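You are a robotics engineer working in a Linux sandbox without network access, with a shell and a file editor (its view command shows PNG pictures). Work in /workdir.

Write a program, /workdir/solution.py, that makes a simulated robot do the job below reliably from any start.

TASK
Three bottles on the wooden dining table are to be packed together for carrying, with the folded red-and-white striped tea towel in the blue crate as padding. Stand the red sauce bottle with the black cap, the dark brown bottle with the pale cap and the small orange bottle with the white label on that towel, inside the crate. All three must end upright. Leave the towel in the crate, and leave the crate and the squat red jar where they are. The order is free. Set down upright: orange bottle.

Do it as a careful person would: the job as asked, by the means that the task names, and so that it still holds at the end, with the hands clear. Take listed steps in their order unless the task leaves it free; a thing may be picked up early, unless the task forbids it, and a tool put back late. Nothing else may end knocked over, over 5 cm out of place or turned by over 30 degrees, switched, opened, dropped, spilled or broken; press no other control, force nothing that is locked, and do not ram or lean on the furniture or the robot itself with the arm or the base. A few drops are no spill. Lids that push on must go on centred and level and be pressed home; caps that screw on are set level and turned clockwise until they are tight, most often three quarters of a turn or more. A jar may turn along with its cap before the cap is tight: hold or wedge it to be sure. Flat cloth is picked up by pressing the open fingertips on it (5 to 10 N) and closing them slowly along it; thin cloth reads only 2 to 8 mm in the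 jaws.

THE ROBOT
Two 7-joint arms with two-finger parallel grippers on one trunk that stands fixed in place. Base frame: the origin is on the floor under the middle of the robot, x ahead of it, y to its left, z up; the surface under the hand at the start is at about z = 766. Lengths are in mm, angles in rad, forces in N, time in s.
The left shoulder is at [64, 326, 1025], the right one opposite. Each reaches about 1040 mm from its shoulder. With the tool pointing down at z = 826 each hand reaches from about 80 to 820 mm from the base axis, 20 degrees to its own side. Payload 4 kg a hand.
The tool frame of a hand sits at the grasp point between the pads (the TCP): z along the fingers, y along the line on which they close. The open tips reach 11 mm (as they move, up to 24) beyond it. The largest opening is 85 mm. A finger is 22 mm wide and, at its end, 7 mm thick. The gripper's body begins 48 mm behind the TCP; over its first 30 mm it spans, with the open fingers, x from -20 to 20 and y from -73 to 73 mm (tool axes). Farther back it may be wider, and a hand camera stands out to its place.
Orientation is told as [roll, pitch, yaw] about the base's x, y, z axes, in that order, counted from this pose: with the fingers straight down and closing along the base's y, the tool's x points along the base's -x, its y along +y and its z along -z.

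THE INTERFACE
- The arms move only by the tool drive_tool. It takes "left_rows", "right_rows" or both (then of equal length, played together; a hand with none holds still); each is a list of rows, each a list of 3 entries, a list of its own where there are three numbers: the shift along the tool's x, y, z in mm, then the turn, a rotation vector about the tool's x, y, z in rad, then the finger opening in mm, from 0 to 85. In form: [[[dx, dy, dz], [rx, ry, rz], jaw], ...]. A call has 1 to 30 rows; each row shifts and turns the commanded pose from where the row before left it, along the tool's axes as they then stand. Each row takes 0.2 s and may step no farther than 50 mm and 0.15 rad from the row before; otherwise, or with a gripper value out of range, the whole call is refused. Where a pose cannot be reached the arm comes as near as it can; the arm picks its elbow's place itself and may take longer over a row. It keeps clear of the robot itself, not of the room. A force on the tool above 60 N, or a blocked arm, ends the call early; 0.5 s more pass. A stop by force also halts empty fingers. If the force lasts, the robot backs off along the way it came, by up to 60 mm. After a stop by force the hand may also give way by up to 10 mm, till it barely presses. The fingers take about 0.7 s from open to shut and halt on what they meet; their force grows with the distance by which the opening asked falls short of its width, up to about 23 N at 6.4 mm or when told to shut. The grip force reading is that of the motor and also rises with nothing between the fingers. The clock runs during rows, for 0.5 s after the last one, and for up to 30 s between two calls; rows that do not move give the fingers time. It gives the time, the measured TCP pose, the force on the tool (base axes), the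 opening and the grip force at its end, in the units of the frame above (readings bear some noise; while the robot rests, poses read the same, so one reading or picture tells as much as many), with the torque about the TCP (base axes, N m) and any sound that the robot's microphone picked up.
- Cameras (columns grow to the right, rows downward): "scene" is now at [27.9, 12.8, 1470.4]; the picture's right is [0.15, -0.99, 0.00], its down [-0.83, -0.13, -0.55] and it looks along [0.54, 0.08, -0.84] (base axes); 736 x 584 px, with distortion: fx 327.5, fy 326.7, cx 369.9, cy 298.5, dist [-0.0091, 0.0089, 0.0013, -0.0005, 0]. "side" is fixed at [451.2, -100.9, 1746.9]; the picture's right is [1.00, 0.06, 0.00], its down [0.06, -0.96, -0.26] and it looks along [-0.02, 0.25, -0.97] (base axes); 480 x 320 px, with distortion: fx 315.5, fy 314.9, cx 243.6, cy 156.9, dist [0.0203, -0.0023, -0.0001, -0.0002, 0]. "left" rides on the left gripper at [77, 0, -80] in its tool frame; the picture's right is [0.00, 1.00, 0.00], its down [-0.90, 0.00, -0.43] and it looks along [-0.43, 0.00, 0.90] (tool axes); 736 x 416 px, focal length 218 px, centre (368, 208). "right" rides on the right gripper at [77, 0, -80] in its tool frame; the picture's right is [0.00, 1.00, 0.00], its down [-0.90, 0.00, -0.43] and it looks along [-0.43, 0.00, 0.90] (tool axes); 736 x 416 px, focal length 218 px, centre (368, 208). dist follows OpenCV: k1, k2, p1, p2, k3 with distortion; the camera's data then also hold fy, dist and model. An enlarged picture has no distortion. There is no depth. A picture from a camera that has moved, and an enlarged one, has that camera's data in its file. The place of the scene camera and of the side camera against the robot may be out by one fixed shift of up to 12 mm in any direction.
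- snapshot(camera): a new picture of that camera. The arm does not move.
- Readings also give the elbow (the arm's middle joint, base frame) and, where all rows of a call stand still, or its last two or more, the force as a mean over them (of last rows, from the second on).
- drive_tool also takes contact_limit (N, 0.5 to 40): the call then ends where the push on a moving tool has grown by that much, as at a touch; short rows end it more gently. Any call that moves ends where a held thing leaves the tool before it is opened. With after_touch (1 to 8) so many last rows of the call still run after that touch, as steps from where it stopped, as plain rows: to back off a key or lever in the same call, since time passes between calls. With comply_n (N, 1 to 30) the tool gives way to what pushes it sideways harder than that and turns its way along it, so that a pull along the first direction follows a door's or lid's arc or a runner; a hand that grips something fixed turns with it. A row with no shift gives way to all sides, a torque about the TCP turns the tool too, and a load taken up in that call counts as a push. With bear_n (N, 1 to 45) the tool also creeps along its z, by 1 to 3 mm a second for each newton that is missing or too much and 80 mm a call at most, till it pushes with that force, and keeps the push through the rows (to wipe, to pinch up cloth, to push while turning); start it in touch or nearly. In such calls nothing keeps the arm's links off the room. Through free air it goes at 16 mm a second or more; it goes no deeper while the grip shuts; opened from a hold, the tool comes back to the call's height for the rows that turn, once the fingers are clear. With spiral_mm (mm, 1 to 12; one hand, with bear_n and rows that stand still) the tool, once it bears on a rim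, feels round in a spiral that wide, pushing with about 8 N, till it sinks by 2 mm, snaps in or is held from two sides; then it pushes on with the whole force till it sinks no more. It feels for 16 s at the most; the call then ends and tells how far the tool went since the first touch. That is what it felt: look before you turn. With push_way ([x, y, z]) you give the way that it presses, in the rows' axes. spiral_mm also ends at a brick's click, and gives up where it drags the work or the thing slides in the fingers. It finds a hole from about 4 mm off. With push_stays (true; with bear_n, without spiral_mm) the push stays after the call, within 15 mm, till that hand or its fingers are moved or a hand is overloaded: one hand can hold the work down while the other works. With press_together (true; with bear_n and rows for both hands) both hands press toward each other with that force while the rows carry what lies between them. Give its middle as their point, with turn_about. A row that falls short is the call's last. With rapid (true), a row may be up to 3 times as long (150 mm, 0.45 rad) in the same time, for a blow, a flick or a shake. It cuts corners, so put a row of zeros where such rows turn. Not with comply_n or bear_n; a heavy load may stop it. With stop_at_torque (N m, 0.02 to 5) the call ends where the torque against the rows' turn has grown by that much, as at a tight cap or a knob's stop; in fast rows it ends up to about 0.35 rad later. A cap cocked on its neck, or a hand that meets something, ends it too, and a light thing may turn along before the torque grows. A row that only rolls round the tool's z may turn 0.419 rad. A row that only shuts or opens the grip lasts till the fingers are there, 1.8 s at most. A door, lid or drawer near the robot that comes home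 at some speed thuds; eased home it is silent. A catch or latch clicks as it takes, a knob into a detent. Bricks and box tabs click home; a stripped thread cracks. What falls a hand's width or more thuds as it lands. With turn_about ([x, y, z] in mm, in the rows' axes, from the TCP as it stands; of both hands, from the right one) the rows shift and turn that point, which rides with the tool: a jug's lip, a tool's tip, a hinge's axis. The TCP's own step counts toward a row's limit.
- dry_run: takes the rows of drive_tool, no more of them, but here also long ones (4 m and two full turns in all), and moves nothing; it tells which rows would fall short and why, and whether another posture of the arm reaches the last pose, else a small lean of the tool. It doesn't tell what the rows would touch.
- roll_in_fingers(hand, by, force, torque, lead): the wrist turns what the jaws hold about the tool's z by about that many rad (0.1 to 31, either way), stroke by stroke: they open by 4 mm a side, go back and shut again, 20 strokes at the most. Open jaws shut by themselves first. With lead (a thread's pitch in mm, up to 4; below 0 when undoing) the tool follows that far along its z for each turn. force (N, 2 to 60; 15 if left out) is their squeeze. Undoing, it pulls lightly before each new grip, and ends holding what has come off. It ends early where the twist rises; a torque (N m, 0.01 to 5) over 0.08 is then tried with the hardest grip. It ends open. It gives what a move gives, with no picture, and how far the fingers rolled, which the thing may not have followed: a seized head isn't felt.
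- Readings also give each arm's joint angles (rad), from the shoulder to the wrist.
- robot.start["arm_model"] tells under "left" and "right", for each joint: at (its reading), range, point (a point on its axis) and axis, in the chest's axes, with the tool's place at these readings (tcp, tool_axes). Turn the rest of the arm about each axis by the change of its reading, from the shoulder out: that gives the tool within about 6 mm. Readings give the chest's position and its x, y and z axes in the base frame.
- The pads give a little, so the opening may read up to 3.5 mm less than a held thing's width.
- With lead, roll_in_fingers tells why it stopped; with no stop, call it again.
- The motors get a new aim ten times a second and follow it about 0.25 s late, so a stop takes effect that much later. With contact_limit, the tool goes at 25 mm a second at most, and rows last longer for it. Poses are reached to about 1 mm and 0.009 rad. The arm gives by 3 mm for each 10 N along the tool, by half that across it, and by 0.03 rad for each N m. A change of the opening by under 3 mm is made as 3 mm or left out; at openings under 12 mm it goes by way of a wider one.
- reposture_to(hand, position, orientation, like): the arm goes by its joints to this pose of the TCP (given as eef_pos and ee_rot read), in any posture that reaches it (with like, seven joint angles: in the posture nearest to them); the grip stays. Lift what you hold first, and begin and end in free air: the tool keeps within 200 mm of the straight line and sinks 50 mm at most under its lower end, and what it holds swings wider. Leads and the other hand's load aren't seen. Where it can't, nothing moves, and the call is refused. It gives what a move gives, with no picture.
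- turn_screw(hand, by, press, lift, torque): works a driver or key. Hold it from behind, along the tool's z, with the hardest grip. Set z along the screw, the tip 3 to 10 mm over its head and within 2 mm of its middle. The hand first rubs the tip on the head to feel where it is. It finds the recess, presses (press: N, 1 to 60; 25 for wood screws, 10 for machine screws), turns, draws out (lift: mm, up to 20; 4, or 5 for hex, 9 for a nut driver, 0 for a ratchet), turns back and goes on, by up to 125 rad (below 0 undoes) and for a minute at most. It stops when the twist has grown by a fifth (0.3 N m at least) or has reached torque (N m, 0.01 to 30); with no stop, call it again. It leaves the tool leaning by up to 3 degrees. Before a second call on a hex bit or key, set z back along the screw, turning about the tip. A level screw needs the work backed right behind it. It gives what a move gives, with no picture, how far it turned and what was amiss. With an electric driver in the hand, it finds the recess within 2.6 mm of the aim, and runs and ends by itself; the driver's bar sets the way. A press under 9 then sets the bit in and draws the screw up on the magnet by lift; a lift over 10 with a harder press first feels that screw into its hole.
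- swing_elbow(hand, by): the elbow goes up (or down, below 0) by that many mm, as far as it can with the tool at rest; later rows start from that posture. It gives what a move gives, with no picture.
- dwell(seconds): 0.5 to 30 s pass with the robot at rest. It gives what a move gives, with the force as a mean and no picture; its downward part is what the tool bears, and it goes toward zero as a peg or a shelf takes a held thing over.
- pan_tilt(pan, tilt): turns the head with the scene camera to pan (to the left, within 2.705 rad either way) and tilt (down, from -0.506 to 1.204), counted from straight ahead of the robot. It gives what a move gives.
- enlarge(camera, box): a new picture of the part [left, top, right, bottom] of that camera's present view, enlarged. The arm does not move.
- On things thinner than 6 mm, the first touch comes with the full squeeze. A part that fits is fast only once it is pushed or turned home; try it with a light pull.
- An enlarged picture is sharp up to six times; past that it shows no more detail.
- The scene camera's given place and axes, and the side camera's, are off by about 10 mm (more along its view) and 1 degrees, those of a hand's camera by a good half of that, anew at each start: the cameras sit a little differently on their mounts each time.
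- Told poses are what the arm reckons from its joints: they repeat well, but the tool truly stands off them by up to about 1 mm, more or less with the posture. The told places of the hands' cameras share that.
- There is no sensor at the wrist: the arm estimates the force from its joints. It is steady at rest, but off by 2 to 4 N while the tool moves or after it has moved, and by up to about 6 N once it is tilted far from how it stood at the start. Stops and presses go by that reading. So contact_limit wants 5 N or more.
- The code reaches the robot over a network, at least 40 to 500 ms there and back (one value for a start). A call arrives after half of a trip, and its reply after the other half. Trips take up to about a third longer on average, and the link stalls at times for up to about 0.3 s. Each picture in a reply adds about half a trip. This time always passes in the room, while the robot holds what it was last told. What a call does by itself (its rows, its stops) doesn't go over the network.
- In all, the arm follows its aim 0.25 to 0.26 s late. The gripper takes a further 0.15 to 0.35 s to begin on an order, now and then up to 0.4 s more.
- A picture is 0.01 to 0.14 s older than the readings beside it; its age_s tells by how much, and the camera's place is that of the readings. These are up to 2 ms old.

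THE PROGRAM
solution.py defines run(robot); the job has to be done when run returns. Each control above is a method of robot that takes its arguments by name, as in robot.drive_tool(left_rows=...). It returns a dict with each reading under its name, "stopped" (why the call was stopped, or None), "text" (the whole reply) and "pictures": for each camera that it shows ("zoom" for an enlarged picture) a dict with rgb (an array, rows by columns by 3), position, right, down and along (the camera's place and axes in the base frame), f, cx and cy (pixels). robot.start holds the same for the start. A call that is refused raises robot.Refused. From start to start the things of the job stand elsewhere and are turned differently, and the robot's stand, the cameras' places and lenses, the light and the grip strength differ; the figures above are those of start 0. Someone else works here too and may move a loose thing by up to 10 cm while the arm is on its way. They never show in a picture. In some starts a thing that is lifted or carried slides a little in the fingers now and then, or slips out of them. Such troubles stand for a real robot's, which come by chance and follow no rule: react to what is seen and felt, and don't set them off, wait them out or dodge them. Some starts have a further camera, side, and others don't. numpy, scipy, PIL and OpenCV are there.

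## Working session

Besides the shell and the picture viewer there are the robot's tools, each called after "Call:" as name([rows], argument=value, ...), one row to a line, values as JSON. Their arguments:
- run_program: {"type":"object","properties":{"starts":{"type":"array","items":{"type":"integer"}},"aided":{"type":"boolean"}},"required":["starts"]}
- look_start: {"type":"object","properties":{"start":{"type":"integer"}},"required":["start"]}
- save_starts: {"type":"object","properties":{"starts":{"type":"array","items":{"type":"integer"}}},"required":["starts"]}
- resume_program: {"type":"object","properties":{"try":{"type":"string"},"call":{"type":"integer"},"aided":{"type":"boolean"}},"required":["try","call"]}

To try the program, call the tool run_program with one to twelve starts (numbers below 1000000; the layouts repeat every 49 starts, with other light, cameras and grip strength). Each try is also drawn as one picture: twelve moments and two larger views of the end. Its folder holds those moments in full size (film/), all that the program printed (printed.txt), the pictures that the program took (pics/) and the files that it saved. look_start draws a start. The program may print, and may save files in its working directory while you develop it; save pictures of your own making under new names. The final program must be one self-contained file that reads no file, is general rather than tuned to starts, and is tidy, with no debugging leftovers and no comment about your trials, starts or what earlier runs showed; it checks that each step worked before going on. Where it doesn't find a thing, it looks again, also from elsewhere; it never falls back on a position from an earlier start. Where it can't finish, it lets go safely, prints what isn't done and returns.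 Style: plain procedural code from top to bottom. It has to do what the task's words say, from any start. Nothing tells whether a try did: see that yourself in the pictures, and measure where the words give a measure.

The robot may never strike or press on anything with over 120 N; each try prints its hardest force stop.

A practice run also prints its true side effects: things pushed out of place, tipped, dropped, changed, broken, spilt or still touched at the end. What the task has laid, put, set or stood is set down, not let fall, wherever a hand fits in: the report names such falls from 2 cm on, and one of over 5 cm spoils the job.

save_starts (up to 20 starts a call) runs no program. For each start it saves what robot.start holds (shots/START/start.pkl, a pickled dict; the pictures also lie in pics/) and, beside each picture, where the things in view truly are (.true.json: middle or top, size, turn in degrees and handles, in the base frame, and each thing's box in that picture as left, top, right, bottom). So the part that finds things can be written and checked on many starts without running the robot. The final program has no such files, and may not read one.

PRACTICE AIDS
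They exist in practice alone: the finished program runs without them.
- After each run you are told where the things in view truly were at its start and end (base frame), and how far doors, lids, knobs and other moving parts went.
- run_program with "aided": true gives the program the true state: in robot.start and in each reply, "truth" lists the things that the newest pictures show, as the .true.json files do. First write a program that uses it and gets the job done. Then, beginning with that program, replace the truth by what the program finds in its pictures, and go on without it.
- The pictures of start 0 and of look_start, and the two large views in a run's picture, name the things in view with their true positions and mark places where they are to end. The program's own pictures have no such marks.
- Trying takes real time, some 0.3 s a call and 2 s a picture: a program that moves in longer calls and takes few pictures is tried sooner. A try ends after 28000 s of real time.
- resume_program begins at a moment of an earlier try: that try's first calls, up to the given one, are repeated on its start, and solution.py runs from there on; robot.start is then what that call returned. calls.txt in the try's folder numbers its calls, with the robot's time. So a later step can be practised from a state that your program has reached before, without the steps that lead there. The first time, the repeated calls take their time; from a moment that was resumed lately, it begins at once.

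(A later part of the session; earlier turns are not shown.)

View /workdir/view/m1.png

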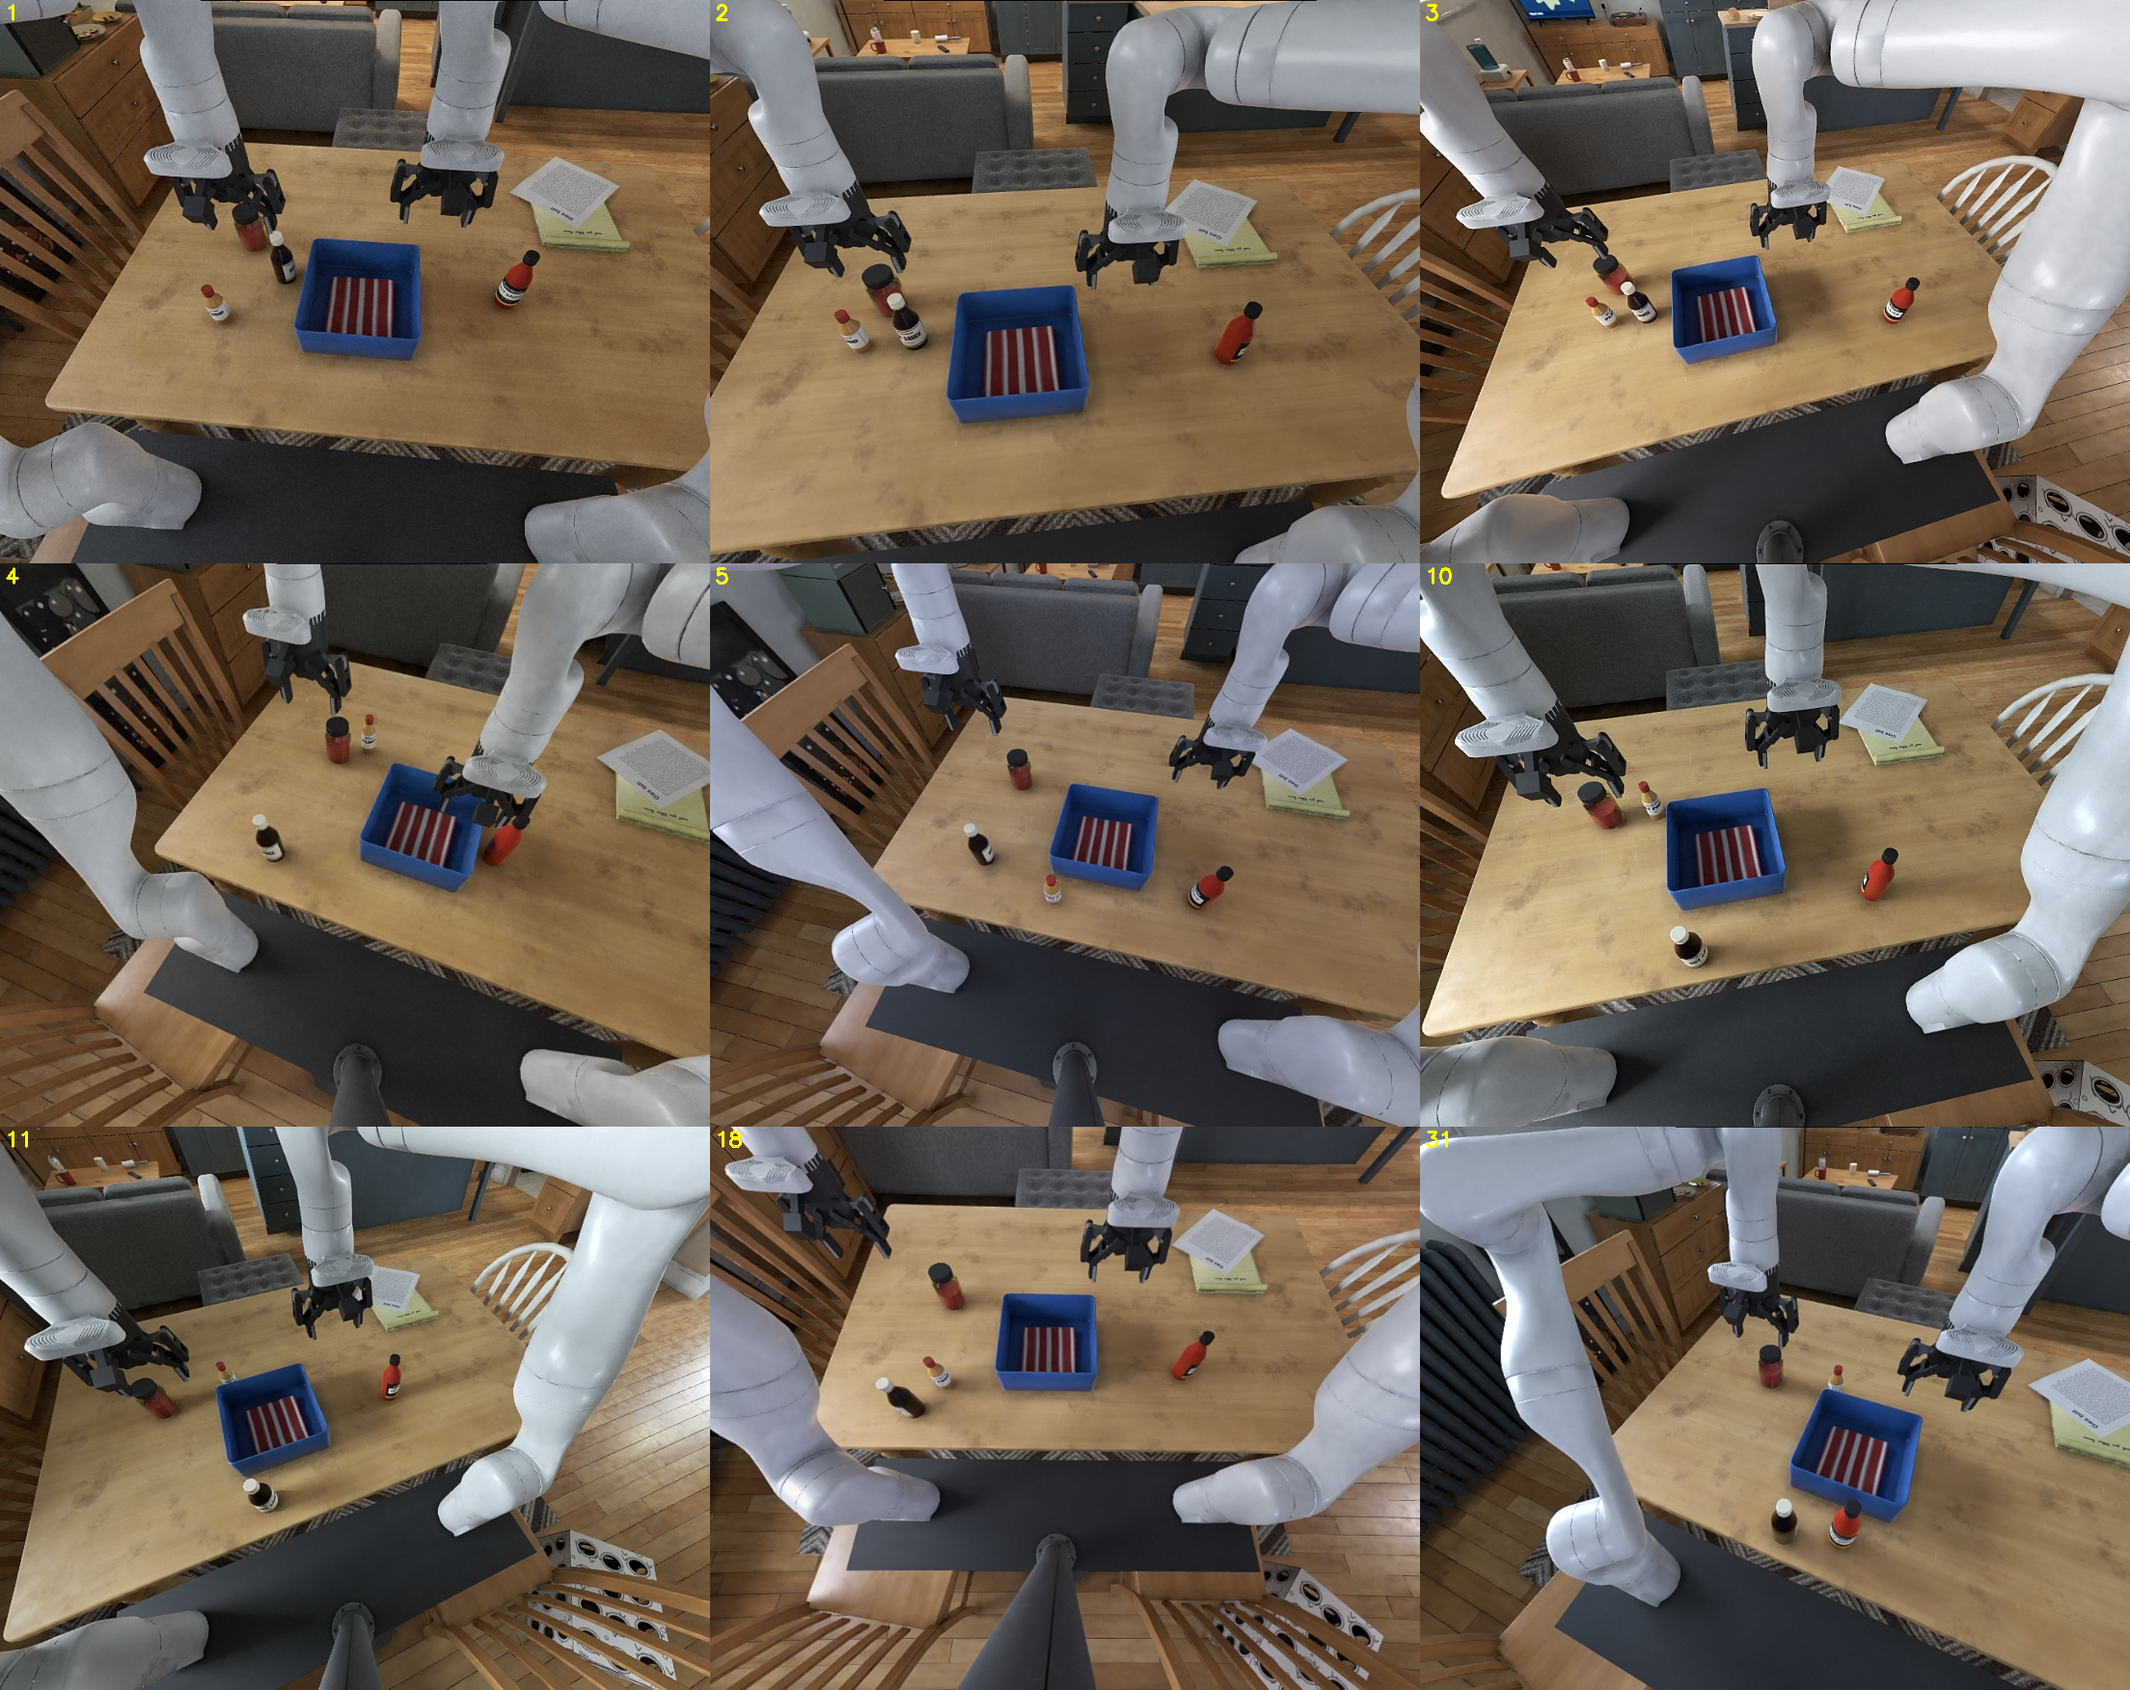

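View /workdir/view/m2.png

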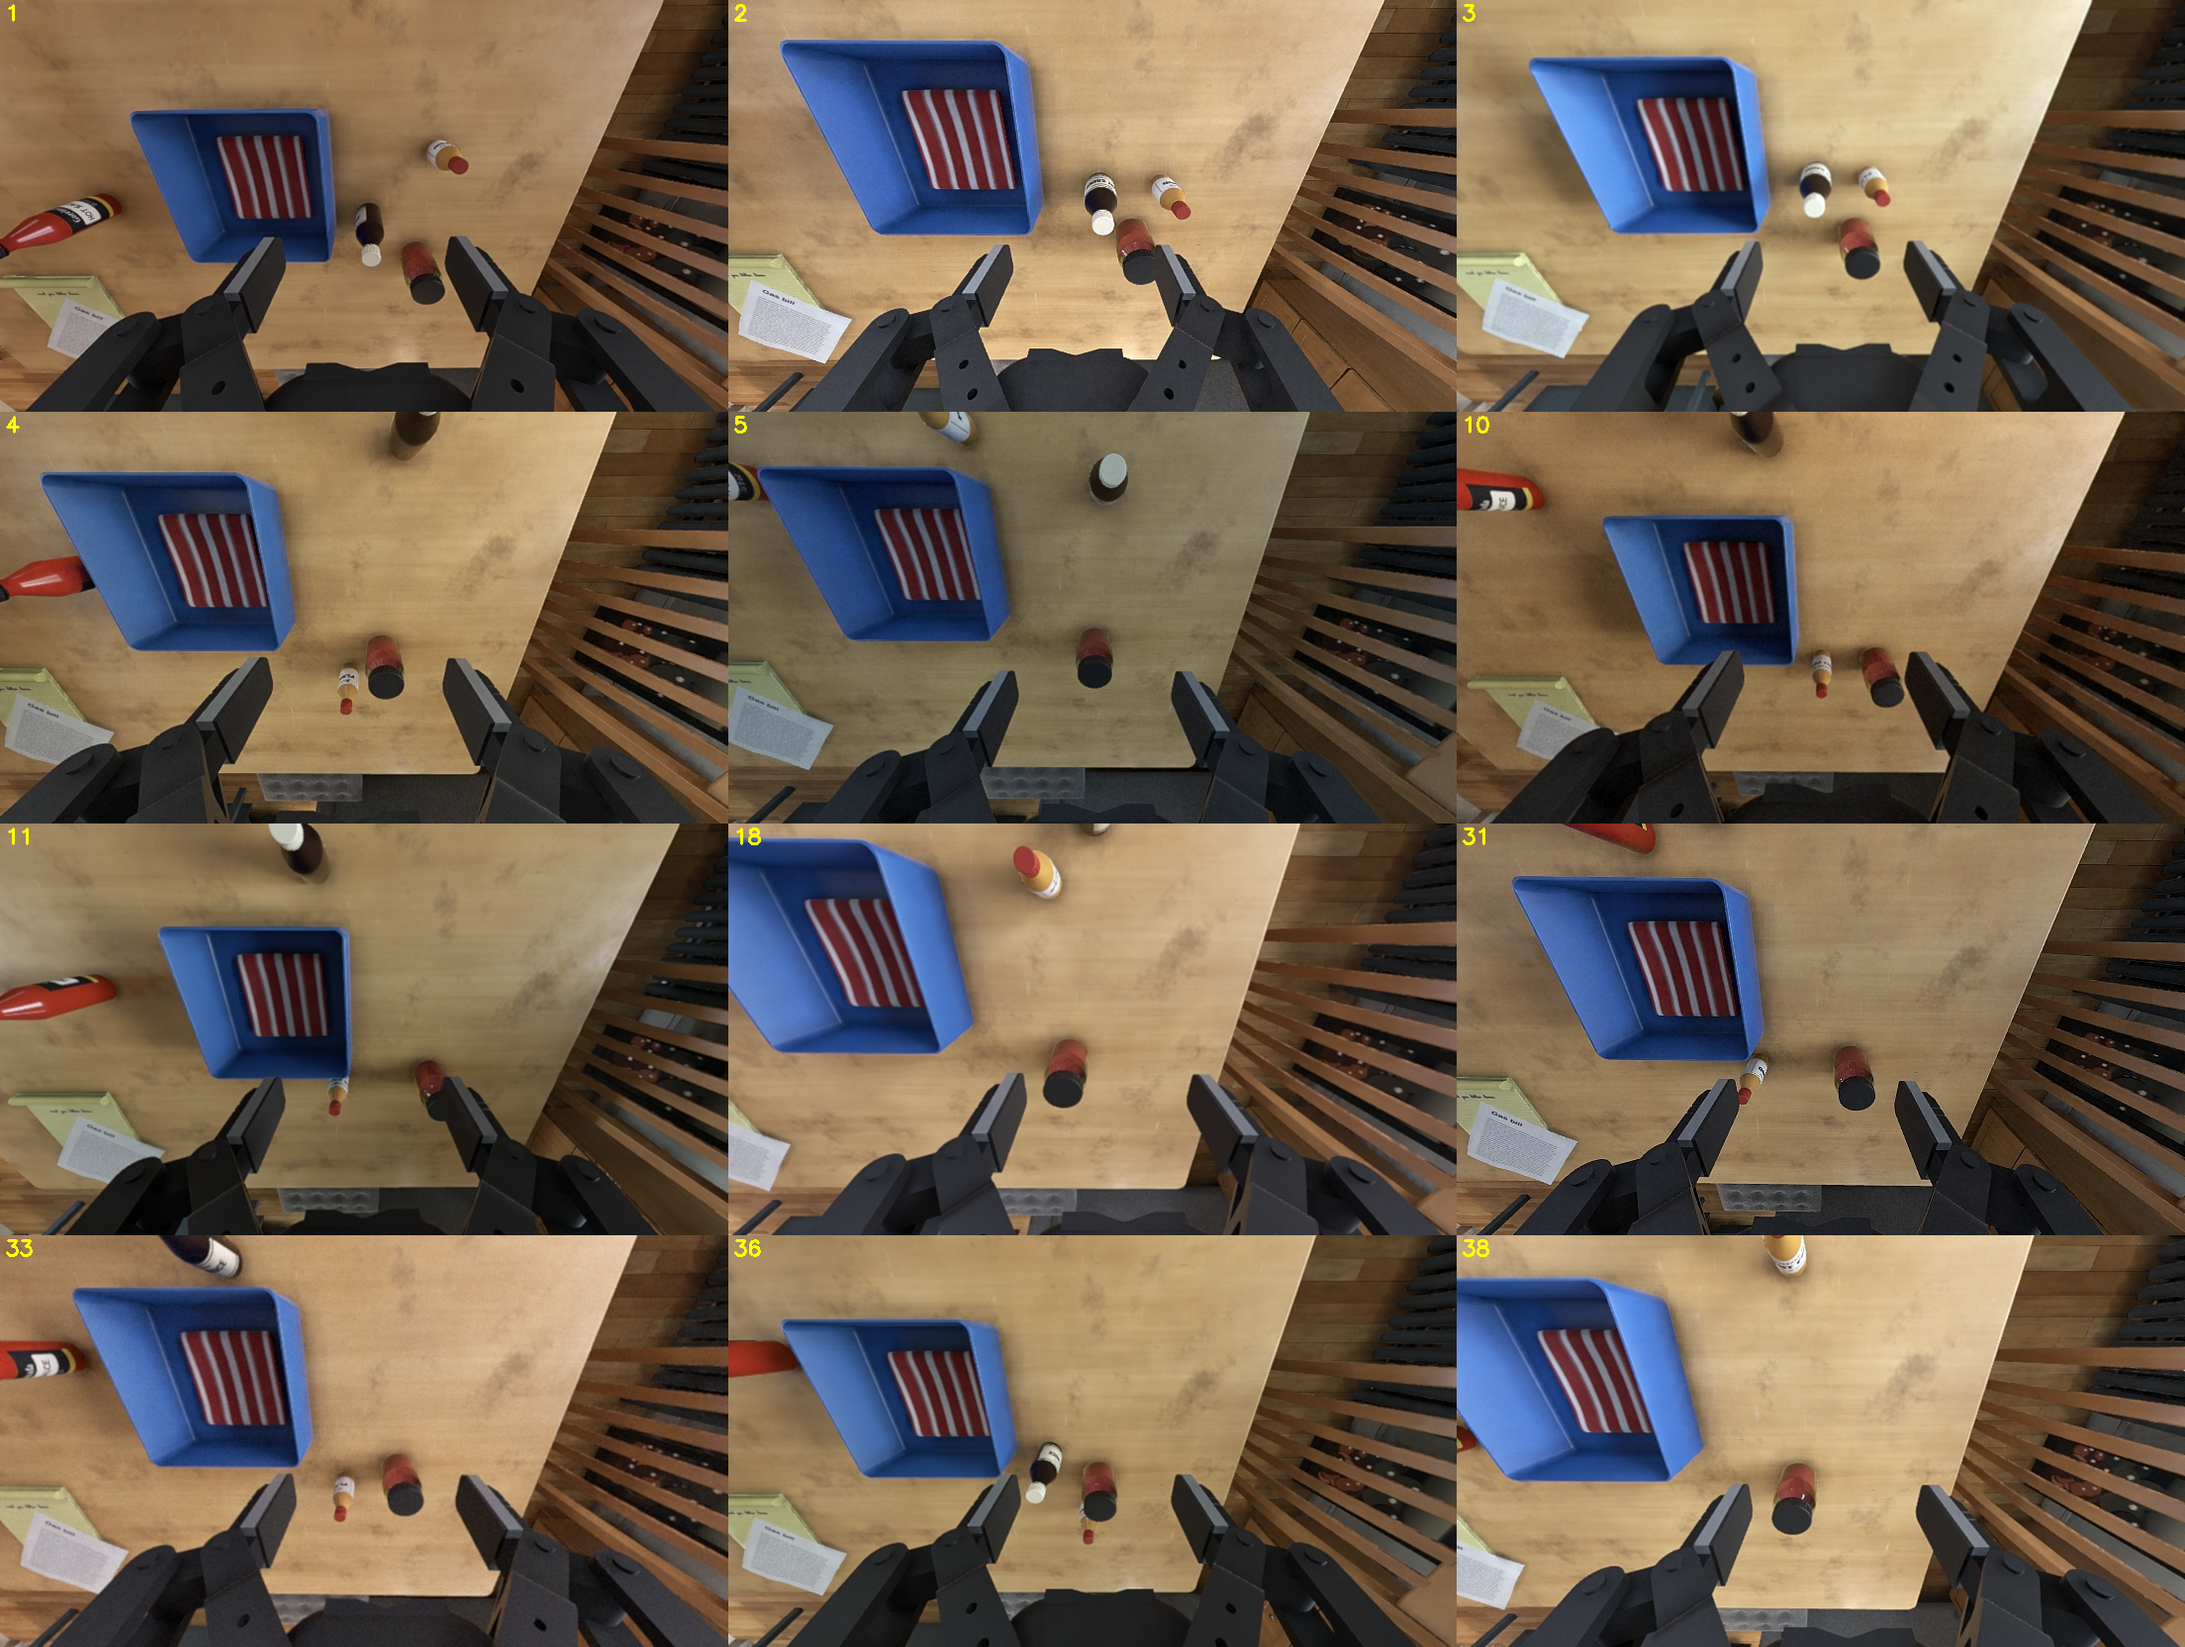

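```bash
cd /workdir; cat > solution.py <<'E'
import numpy as np, pickle, time
def run(robot):
    s=robot.start
    print(s.keys())
    print(s.get('truth'))
    tr=s['truth']
    import json
    th = tr['things'] if isinstance(tr,dict) and 'things' in tr else tr
    print(type(th))
    out={}
    for name,box in [('hot',[455,215,515,290]),('soy',[250,325,310,390]),('plant',[325,195,380,255]),('crate',[325,225,460,360]),('jar',[270,190,325,250])]:
        r=robot.enlarge(camera='scene',box=box)
        print(r.keys(), r['text'])
        z=r['pictures']['zoom']; print({k:(v if k!='rgb' else v.shape) for k,v in z.items()})
        out[name]=z
    pickle.dump(out,open('zooms.pkl','wb'))
    t=time.time()
    r=robot.drive_tool(left_rows=[[[0,0,-10],[0,0,0],85]]*2)
    print(time.time()-t, r.keys(), r['text'], list(r['pictures']))
    t=time.time()
    r=robot.drive_tool(left_rows=[[[0,0,0],[0,0,0],50]]*2,right_rows=[[[0,0,0],[0,0,0],50]]*2)
    print(time.time()-t, r.keys(), r['text'], list(r['pictures']))
    r=robot.snapshot(camera='left'); print(r.keys(), r['text'], list(r['pictures']))
    r=robot.dry_run(left_rows=[[[0,0,100],[0,0,0],85],[[-600,0,0],[0,0,0],85]]); print(r)
    r=robot.dry_run(left_rows=[[[0,0,100],[0,0,1.0],85]]); print(r)
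    r=robot.pan_tilt(pan=0,tilt=1.0); print(r.keys(), r['text'], list(r['pictures']))
    r=robot.dwell(seconds=0.5); print(r.keys(), r['text'], list(r['pictures']))
    print([x for x in dir(robot) if not x.startswith('_')])
E
```

```text
(no output)
```

Call:
run_program(starts=[0], aided=true)

```text
start 0: the program ran to its end; ended at 7 s after 12 calls; force stops 0; side effects: none; picture: runs/003_start0/film.png
truly, at the start (base frame, mm): hot sauce bottle middle [588.0, -167.0, 851.0], turned 73.0 degrees; folded tea towel middle [470.0, 30.0, 778.0], turned 90.0 degrees; soy sauce bottle middle [244.0, 242.0, 841.0], turned -138.0 degrees; plant food bottle middle [650.0, 173.0, 826.0], turned 56.0 degrees; recycling crate middle [470.0, 30.0, 816.0], turned 90.0 degrees; jar middle [650.0, 330.0, 826.0], turned 90.0 degrees
truly, at the end (base frame, mm): hot sauce bottle middle [588.0, -167.0, 851.0], turned 73.0 degrees; folded tea towel middle [470.0, 30.0, 778.0], turned 90.0 degrees; soy sauce bottle middle [244.0, 242.0, 841.0], turned -138.0 degrees; plant food bottle middle [650.0, 173.0, 826.0], turned 56.0 degrees; recycling crate middle [470.0, 30.0, 816.0], turned 90.0 degrees; jar middle [650.0, 330.0, 826.0], turned 90.0 degrees
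]}, {'name': 'jar', 'centre': [650.0, 330.0, 826.0], 'size': [72.0, 72.0, 120.0], 'yaw': 90.0, 'tilt': 0, 'foot_top_z': [766.0, 886.0]}], 'pictures': {}}
dict_keys(['stopped', 'text', 'time', 'left_eef_pos', 'left_ee_rot', 'left_ft_force', 'left_moment', 'left_finger_gap', 'left_grip_force', 'left_joint angles', 'left_elbow', 'right_eef_pos', 'right_ee_rot', 'right_ft_force', 'right_moment', 'right_finger_gap', 'right_grip_force', 'right_joint angles', 'right_elbow', 'chest position', 'chest axes', 'head pan, tilt', 'truth', 'pictures']) time: 5.4
left_eef_pos: [458.8, 291.9, 1105.4]
left_ee_rot: [0.0, -0.002, 0.002]
left_ft_force: [-1.7, -0.3, 0.0]
left_moment: [0.01, -0.27, -0.05]
left_finger_gap: 50.4
left_grip_force: 0.1
left_joint angles: [2.339, -0.752, 1.339, 1.459, 0.756, 1.81, 2.278]
left_elbow: [264.0, 526.0, 1336.0]
right_eef_pos: [449.8, -95.8, 1093.5]
right_ee_rot: [0.0, 0.0, 0.0]
right_ft_force: [0.0, 0.0, 0.0]
right_moment: [0.03, 0.03, -0.01]
right_finger_gap: 50.4
right_grip_force: 0.0
right_joint angles: [0.258, 0.375, -0.435, 1.276, 0.155, 1.524, 2.468]
right_elbow: [208.0, -297.0, 1416.9]
chest position: [-0.0, -0.0, 1024.8]
chest axes: [[1.0, 0.0, 0.0], [0.0, 1.0, 0.0], [0.0, 0.0, 1.0]]
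head pan, tilt: [0.0, 1.002] []
dict_keys(['stopped', 'text', 'time', 'left_eef_pos', 'left_ee_rot', 'left_ft_force', 'left_mean force', 'left_moment', 'left_finger_gap', 'left_grip_force', 'left_joint angles', 'left_elbow', 'right_eef_pos', 'right_ee_rot', 'right_ft_force', 'right_mean force', 'right_moment', 'right_finger_gap', 'right_grip_force', 'right_joint angles', 'right_elbow', 'chest position', 'chest axes', 'head pan, tilt', 'truth', 'pictures']) time: 6.5
left_eef_pos: [458.8, 291.9, 1105.4]
left_ee_rot: [0.0, -0.002, 0.002]
left_ft_force: [-1.7, -0.3, -0.1]
left_mean force: [-1.7, -0.31, -0.06]
left_moment: [0.01, -0.27, -0.04]
left_finger_gap: 50.4
left_grip_force: 0.2
left_joint angles: [2.339, -0.752, 1.339, 1.459, 0.756, 1.81, 2.278]
left_elbow: [264.0, 526.0, 1336.0]
right_eef_pos: [449.8, -95.9, 1093.5]
right_ee_rot: [0.0, 0.0, 0.0]
right_ft_force: [0.0, -0.1, -0.1]
right_mean force: [0.0, 0.02, -0.14]
right_moment: [0.05, 0.04, 0.0]
right_finger_gap: 50.4
right_grip_force: 0.1
right_joint angles: [0.258, 0.375, -0.435, 1.276, 0.155, 1.524, 2.468]
right_elbow: [208.0, -297.0, 1416.9]
chest position: [-0.0, -0.0, 1024.8]
chest axes: [[1.0, 0.0, 0.0], [0.0, 1.0, 0.0], [0.0, 0.0, 1.0]]
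head pan, tilt: [0.0, 1.002] []
['Refused', 'start']
```

```bash
cd /workdir; ls -R runs | head -50; cat runs/003_start0/calls.txt; cut -c1-300 runs/003_start0/printed.txt | grep -v -E '^(left|right|chest)_?' | head -70
```

```text
runs:
003_start0

runs/003_start0:
calls.txt
film
film.png
pics
printed.txt
solution.py
zooms.pkl

runs/003_start0/film:
00_0s.png
01_0s.png
02_0s.png
03_5s.png
04_5s.png
05_5s.png
06_5s.png
07_5s.png
08_5s.png
09_7s.png
10_7s.png
11_7s.png

runs/003_start0/pics:
000_left.json
000_left.png
000_right.json
000_right.png
000_scene.json
000_scene.png
000_side.json
000_side.png
001_zoom.json
001_zoom.png
002_zoom.json
002_zoom.png
003_zoom.json
003_zoom.png
004_zoom.json
004_zoom.png
005_zoom.json
005_zoom.png
008_left.json
008_left.png
1 0.1 s enlarge
2 0.3 s enlarge
3 0.4 s enlarge
4 0.6 s enlarge
5 0.8 s enlarge
6 1.8 s drive_tool
7 3.8 s drive_tool
8 3.9 s snapshot
9 4.1 s dry_run
10 4.2 s dry_run
11 5.4 s pan_tilt
12 6.5 s dwell
dict_keys(['stopped', 'text', 'time', 'left_eef_pos', 'left_ee_rot', 'left_ft_force', 'left_moment', 'left_finger_gap', 'left_grip_force', 'left_joint angles', 'left_elbow', 'right_eef_pos', 'right_ee_rot', 'right_ft_force', 'right_moment', 'right_finger_gap', 'right_grip_force', 'right_joint angles
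[{'name': 'hot sauce bottle', 'centre': [588.0, -167.0, 851.0], 'size': [52.0, 52.0, 170.0], 'yaw': 73.0, 'tilt': 0, 'foot_top_z': [766.0, 936.0]}, {'name': 'folded tea towel', 'centre': [470.0, 30.0, 778.0], 'size': [158.0, 164.0, 17.0], 'yaw': 90.0, 'tilt': 0, 'foot_top_z': [769.0, 787.0]}, {'name
<class 'list'>
dict_keys(['stopped', 'text', '7.72 times; it has an f, cx and cy of its own', 'truth', 'pictures']) 7.72 times; it has an f, cx and cy of its own
{'position': array([  27.9,   12.7, 1470.4]), 'right': array([ 0.1502, -0.9887,  0.    ]), 'down': array([-0.8283, -0.1259, -0.546 ]), 'along': array([ 0.5398,  0.082 , -0.8378]), 'f': 2527.7, 'cx': -522.6, 'cy': 648.5, 'age_s': 0.029, 'rgb': (582, 736, 3)}
dict_keys(['stopped', 'text', '8.94 times; it has an f, cx and cy of its own', 'truth', 'pictures']) 8.94 times; it has an f, cx and cy of its own
{'position': array([  27.9,   12.8, 1470.4]), 'right': array([ 0.1502, -0.9887,  0.    ]), 'down': array([-0.8283, -0.1258, -0.546 ]), 'along': array([ 0.5398,  0.082 , -0.8378]), 'f': 2928.2, 'cx': 1171.7, 'cy': -237.1, 'age_s': 0.042, 'rgb': (582, 736, 3)}
dict_keys(['stopped', 'text', '9.66 times; it has an f, cx and cy of its own', 'truth', 'pictures']) 9.66 times; it has an f, cx and cy of its own
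{'position': array([  27.9,   12.7, 1470.4]), 'right': array([ 0.1502, -0.9887,  0.    ]), 'down': array([-0.8283, -0.1258, -0.546 ]), 'along': array([ 0.5398,  0.082 , -0.8378]), 'f': 3164.8, 'cx': 536.2, 'cy': 1004.4, 'age_s': 0.025, 'rgb': (582, 736, 3)}
dict_keys(['stopped', 'text', '4.30 times; it has an f, cx and cy of its own', 'truth', 'pictures']) 4.30 times; it has an f, cx and cy of its own
{'position': array([  27.9,   12.7, 1470.4]), 'right': array([ 0.1502, -0.9887,  0.    ]), 'down': array([-0.8283, -0.1258, -0.546 ]), 'along': array([ 0.5398,  0.082 , -0.8378]), 'f': 1407.0, 'cx': 270.4, 'cy': 317.3, 'age_s': 0.042, 'rgb': (582, 736, 3)}
dict_keys(['stopped', 'text', '9.64 times; it has an f, cx and cy of its own', 'truth', 'pictures']) 9.64 times; it has an f, cx and cy of its own
{'position': array([  27.9,   12.7, 1470.4]), 'right': array([ 0.1502, -0.9887,  0.    ]), 'down': array([-0.8283, -0.1258, -0.546 ]), 'along': array([ 0.5398,  0.082 , -0.8378]), 'f': 3156.2, 'cx': 1066.5, 'cy': 1050.9, 'age_s': 0.032, 'rgb': (582, 736, 3)}
2.0603981018066406 dict_keys(['stopped', 'text', 'time', 'left_eef_pos', 'left_ee_rot', 'left_ft_force', 'left_moment', 'left_finger_gap', 'left_grip_force', 'left_joint angles', 'left_elbow', 'right_eef_pos', 'right_ee_rot', 'right_ft_force', 'right_moment', 'right_finger_gap', 'right_grip_force', 
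head pan, tilt: [0.15, 0.993] []
3.624542474746704 dict_keys(['stopped', 'text', 'time', 'left_eef_pos', 'left_ee_rot', 'left_ft_force', 'left_mean force', 'left_moment', 'left_finger_gap', 'left_grip_force', 'left_joint angles', 'left_elbow', 'right_eef_pos', 'right_ee_rot', 'right_ft_force', 'right_mean force', 'right_moment', 'r
head pan, tilt: [0.15, 0.993] []
dict_keys(['stopped', 'text', 'taken', 'truth', 'pictures']) taken ['left']
{'stopped': None, 'text': 'left hand would fall short: row 2 (row 2: joint 1 at its end (1 is at the shoulder); short by 327.0 mm and 0.0 rad; no clear posture reaches the last pose from here)', 'left hand would fall short': 'row 2 (row 2: joint 1 at its end (1 is at the shoulder); short by 327.0 mm
{'stopped': None, 'text': 'every row is in reach', 'every row is in reach': '', 'truth': [{'name': 'hot sauce bottle', 'centre': [588.0, -167.0, 851.0], 'size': [52.0, 52.0, 170.0], 'yaw': 73.0, 'tilt': 0, 'foot_top_z': [766.0, 936.0]}, {'name': 'folded tea towel', 'centre': [470.0, 30.0, 778.0], 's
dict_keys(['stopped', 'text', 'time', 'left_eef_pos', 'left_ee_rot', 'left_ft_force', 'left_moment', 'left_finger_gap', 'left_grip_force', 'left_joint angles', 'left_elbow', 'right_eef_pos', 'right_ee_rot', 'right_ft_force', 'right_moment', 'right_finger_gap', 'right_grip_force', 'right_joint angles
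head pan, tilt: [0.0, 1.002] []
dict_keys(['stopped', 'text', 'time', 'left_eef_pos', 'left_ee_rot', 'left_ft_force', 'left_mean force', 'left_moment', 'left_finger_gap', 'left_grip_force', 'left_joint angles', 'left_elbow', 'right_eef_pos', 'right_ee_rot', 'right_ft_force', 'right_mean force', 'right_moment', 'right_finger_gap', 
head pan, tilt: [0.0, 1.002] []
['Refused', 'start']
```

```bash
cd /workdir; python3 -c "
import cv2,numpy as np
ims=[cv2.imread(f'runs/003_start0/pics/00{i}_zoom.png') for i in range(1,6)]
ims.append(np.zeros_like(ims[0]))
cv2.imwrite('view/z.png',cv2.resize(np.vstack([np.hstack(ims[:3]),np.hstack(ims[3:])]),None,fx=.7,fy=.7,interpolation=cv2.INTER_AREA))"
```

```text
(no output)
```

View /workdir/view/z.png

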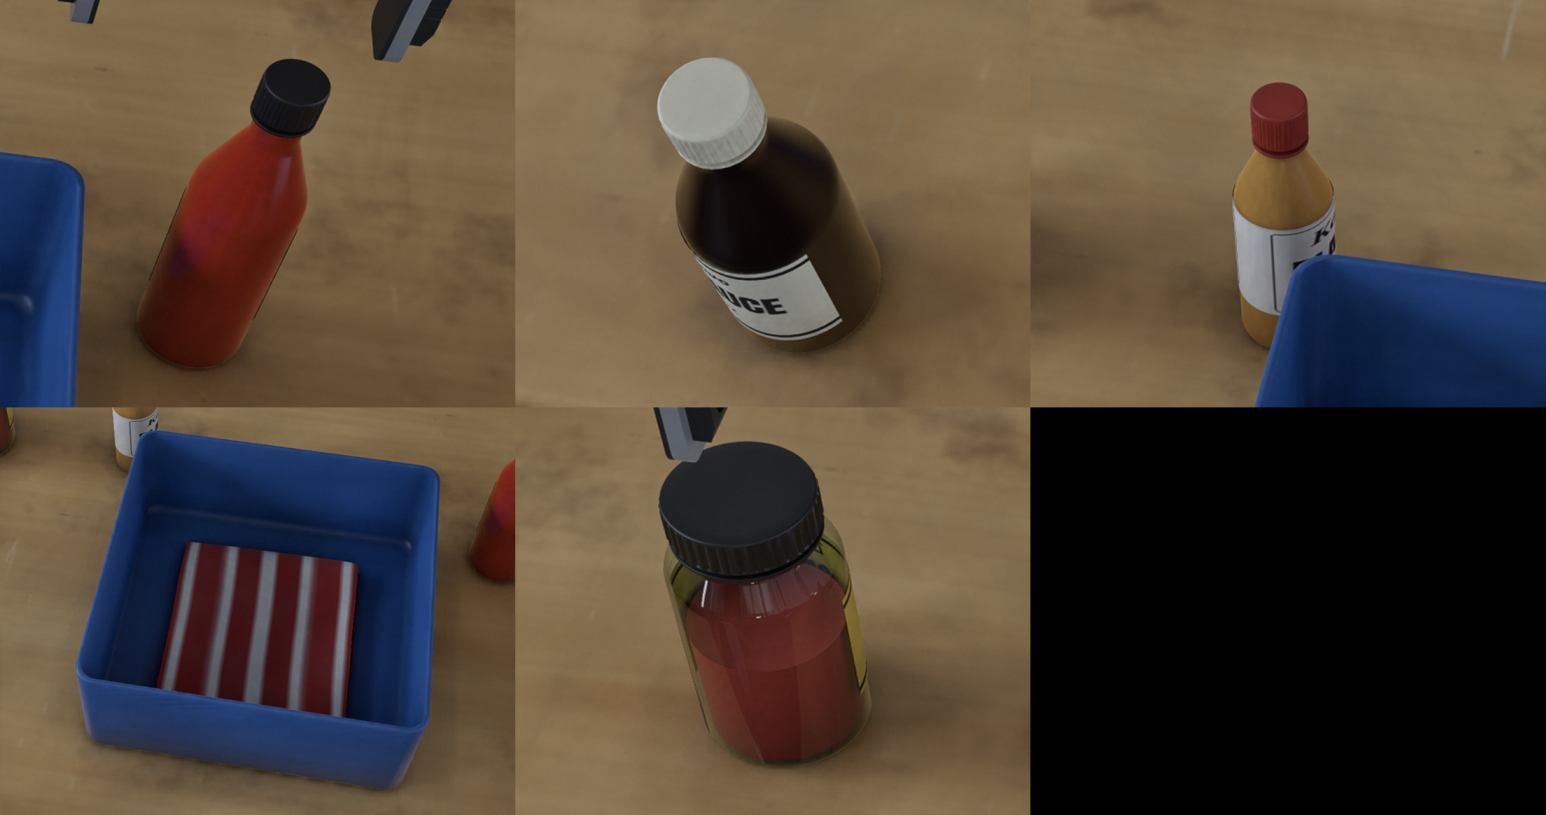

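```bash
cd /workdir; cat > tools/prof.py <<'E'
import pickle,cv2,numpy as np
Z=pickle.load(open('runs/003_start0/zooms.pkl','rb'))
def proj(p,P):
    d=np.asarray(P,float)-p['position']; z=d@p['along']
    return np.stack([p['cx']+p['f']*(d@p['right'])/z,p['cy']+p['f']*(d@p['down'])/z],-1)
M={'hot':((588,-167),[(0,26),(105,26),(148,13),(150,15),(170,15)],(418,116)),
 'soy':((244,242),[(0,26),(90,26),(128,13),(130,15),(150,15)],(274,139)),
 'plant':((650,173),[(0,20),(74,20),(100,9),(102,11),(120,11)],(355,141)),
 'jar':((650,330),[(0,36),(90,36),(103,31),(120,31)],(322,118))}
ims=[]
for n,(c,pr,top) in M.items():
    p=Z[n]; im=np.clip((p['rgb'][:,:,::-1]/255.)**.7*255,0,255).astype(np.uint8).copy()
    t=proj(p,[*c,766+pr[-1][0]]); off=np.array(top)-t; print(n,off,off/p['f'])
    a=np.linspace(0,2*np.pi,40)
    for h,r in pr:
        q=proj(p,np.stack([c[0]+r*np.cos(a),c[1]+r*np.sin(a),766+h+0*a],-1))+off
        for u in q: cv2.circle(im,(int(u[0]),int(u[1])),1,(0,255,0),-1)
    ims.append(im[:,130:600])
cv2.imwrite('view/z.png',np.hstack(ims))
E
python3 tools/prof.py
```

```text
hot [ 40.66993412 -18.50776017] [ 0.0160897  -0.00732198]
soy [ 49.94958303 -86.97445084] [ 0.01705812 -0.02970236]
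plant [ 64.30010943 -46.80940584] [ 0.02031727 -0.01479064]
jar [ 72.03841006 -57.62837957] [ 0.02282441 -0.01825879]
```

View /workdir/view/z.png

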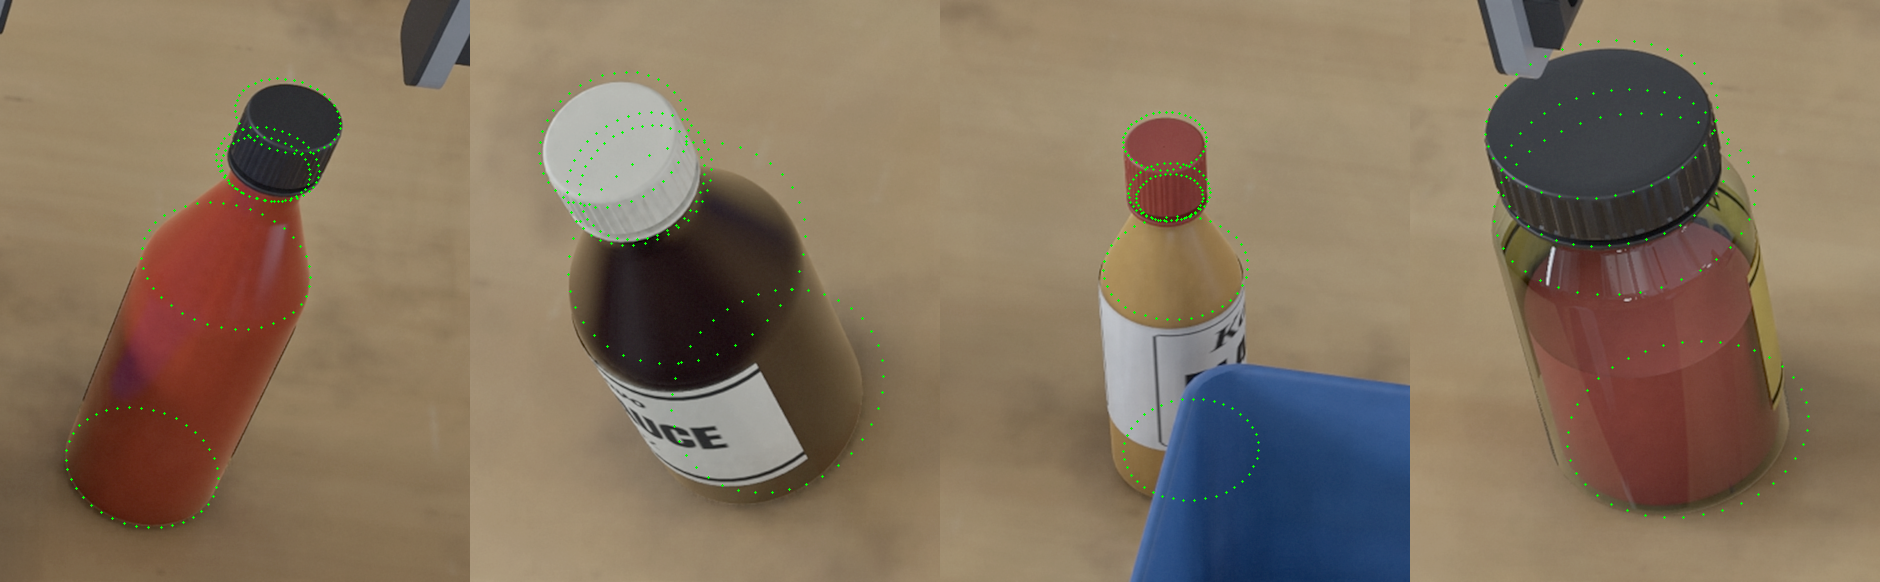

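```bash
cd /workdir; cat > solution.py <<'E'
import numpy as np, pickle, time
from scipy.spatial.transform import Rotation as Rot
R0=np.diag([-1.,1,-1])
S={}
def pose(h):
    r=S['r']; return np.array(r[h+'_eef_pos'],float), Rot.from_euler('xyz',r[h+'_ee_rot']).as_matrix()@R0
def down(yaw,lean=0): return Rot.from_euler('xyz',[0,-lean,yaw]).as_matrix()@R0
def rows_to(p,R,p1,R1,jaw,step=45,turn=0.14):
    rv=Rot.from_matrix(R.T@R1).as_rotvec()
    n=int(max(1,np.ceil(np.linalg.norm(p1-p)/step),np.ceil(np.linalg.norm(rv)/turn)))
    out=[]
    for i in range(n):
        Ri=R@Rot.from_rotvec(rv*i/n).as_matrix()
        out.append([(Ri.T@(p1-p)/n).tolist(),(rv/n).tolist(),jaw])
    return out
def T(name):
    for t in S['r']['truth']:
        if t['name']==name: return t
def log(tag,h,name=None):
    r=S['r']; t=T(name) if name else None
    print(f"{r['time']:6.1f} {tag:8s}",h[0],r[h+'_eef_pos'],r[h+'_ee_rot'],'F',r[h+'_ft_force'],'gap',r[h+'_finger_gap'],r[h+'_grip_force'],r['stopped'] or '', (t['centre'],t['tilt'],t['foot_top_z']) if t else '', [k for k in r if 'sound' in k or 'hear' in k])
def move(robot,h,p1,R1,jaw,step=45,**kw):
    p,R=pose(h); rows=rows_to(p,R,np.array(p1,float),R1,jaw,step)
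    while rows:
        S['r']=robot.drive_tool(**{h+'_rows':rows[:30]},**kw); rows=rows[30:]
        if S['r']['stopped']: print(S['r']['text'][:300]); break
def jaws(robot,h,j,n=1):
    S['r']=robot.drive_tool(**{h+'_rows':[[[0,0,0],[0,0,0],j]]*n})
def snap(robot,cam,tag):
    r=robot.snapshot(camera=cam); p=dict(r['pictures'][cam]); p['truth']=r['truth']; p['tag']=tag; p['cam']=cam
    p['state']={k:v for k,v in S['r'].items() if k not in('pictures','truth','text')}
    S['pics'].append(p)
def run(robot):
    S['r']=robot.start; S['pics']=[]
    for h,sg in (('left',1),('right',-1)):
        p,R=pose(h); move(robot,h,[p[0],p[1],1100],R,85)
        move(robot,h,[380,sg*520,1150],down(0),85); log('park',h); print(S['r'][h+'_joint angles'],S['r'][h+'_elbow'])
    S['r']=robot.pan_tilt(pan=0,tilt=1.0)
    snap(robot,'scene','survey')
    for name,H,slot in (('plant food bottle',120,(40,36)),('soy sauce bottle',150,(-36,36)),('hot sauce bottle',170,(0,-40))):
        h='right' if name[0]=='h' else 'left'; sg=1 if h=='left' else -1
        c=T(name)['centre']; log('begin',h,name)
        R=down(0,0.25 if c[0]>640 else 0)
        move(robot,h,[c[0],c[1],1020],R,60); log('hover',h,name); snap(robot,h,'hover')
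        for i in range(3):
            c=T(name)['centre']
            move(robot,h,[c[0],c[1],766+H+45],R,60); log('pre',h,name)
            if np.hypot(*(np.array(T(name)['centre'])-c)[:2])<2: break
        snap(robot,h,'pre')
        c=T(name)['centre']
        move(robot,h,[c[0],c[1],766+H+1],R,60,step=25); log('at',h,name)
        snap(robot,h,'at')
        jaws(robot,h,0); log('shut',h,name)
        snap(robot,h,'shut')
        move(robot,h,[c[0],c[1],766+H+20],R,0,step=20); log('lift1',h,name)
        move(robot,h,[c[0],c[1],766+H+135],R,0,step=30); log('lift2',h,name)
        w=T('folded tea towel')['centre']
        x,y=w[0]+slot[0],w[1]+slot[1]
        move(robot,h,[x,y,766+H+135],R,0,step=35); log('over',h,name)
        snap(robot,h,'over')
        move(robot,h,[x,y,766+H+45],R,0,step=30); log('low',h,name)
        move(robot,h,[x,y,766+H+5],R,0,step=2,contact_limit=5); log('touch',h,name)
        S['r']=robot.dwell(seconds=0.5); log('dwell',h,name)
        jaws(robot,h,55); log('open',h,name)
        move(robot,h,[x,y,1030],R,55); log('up',h,name)
        snap(robot,h,'up')
        if name[0]!='p': move(robot,h,[380,sg*520,1150],down(0),85); log('park',h,name)
    snap(robot,'scene','end')
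    pickle.dump(S['pics'],open('pics.pkl','wb'))
E
```

```text
(no output)
```

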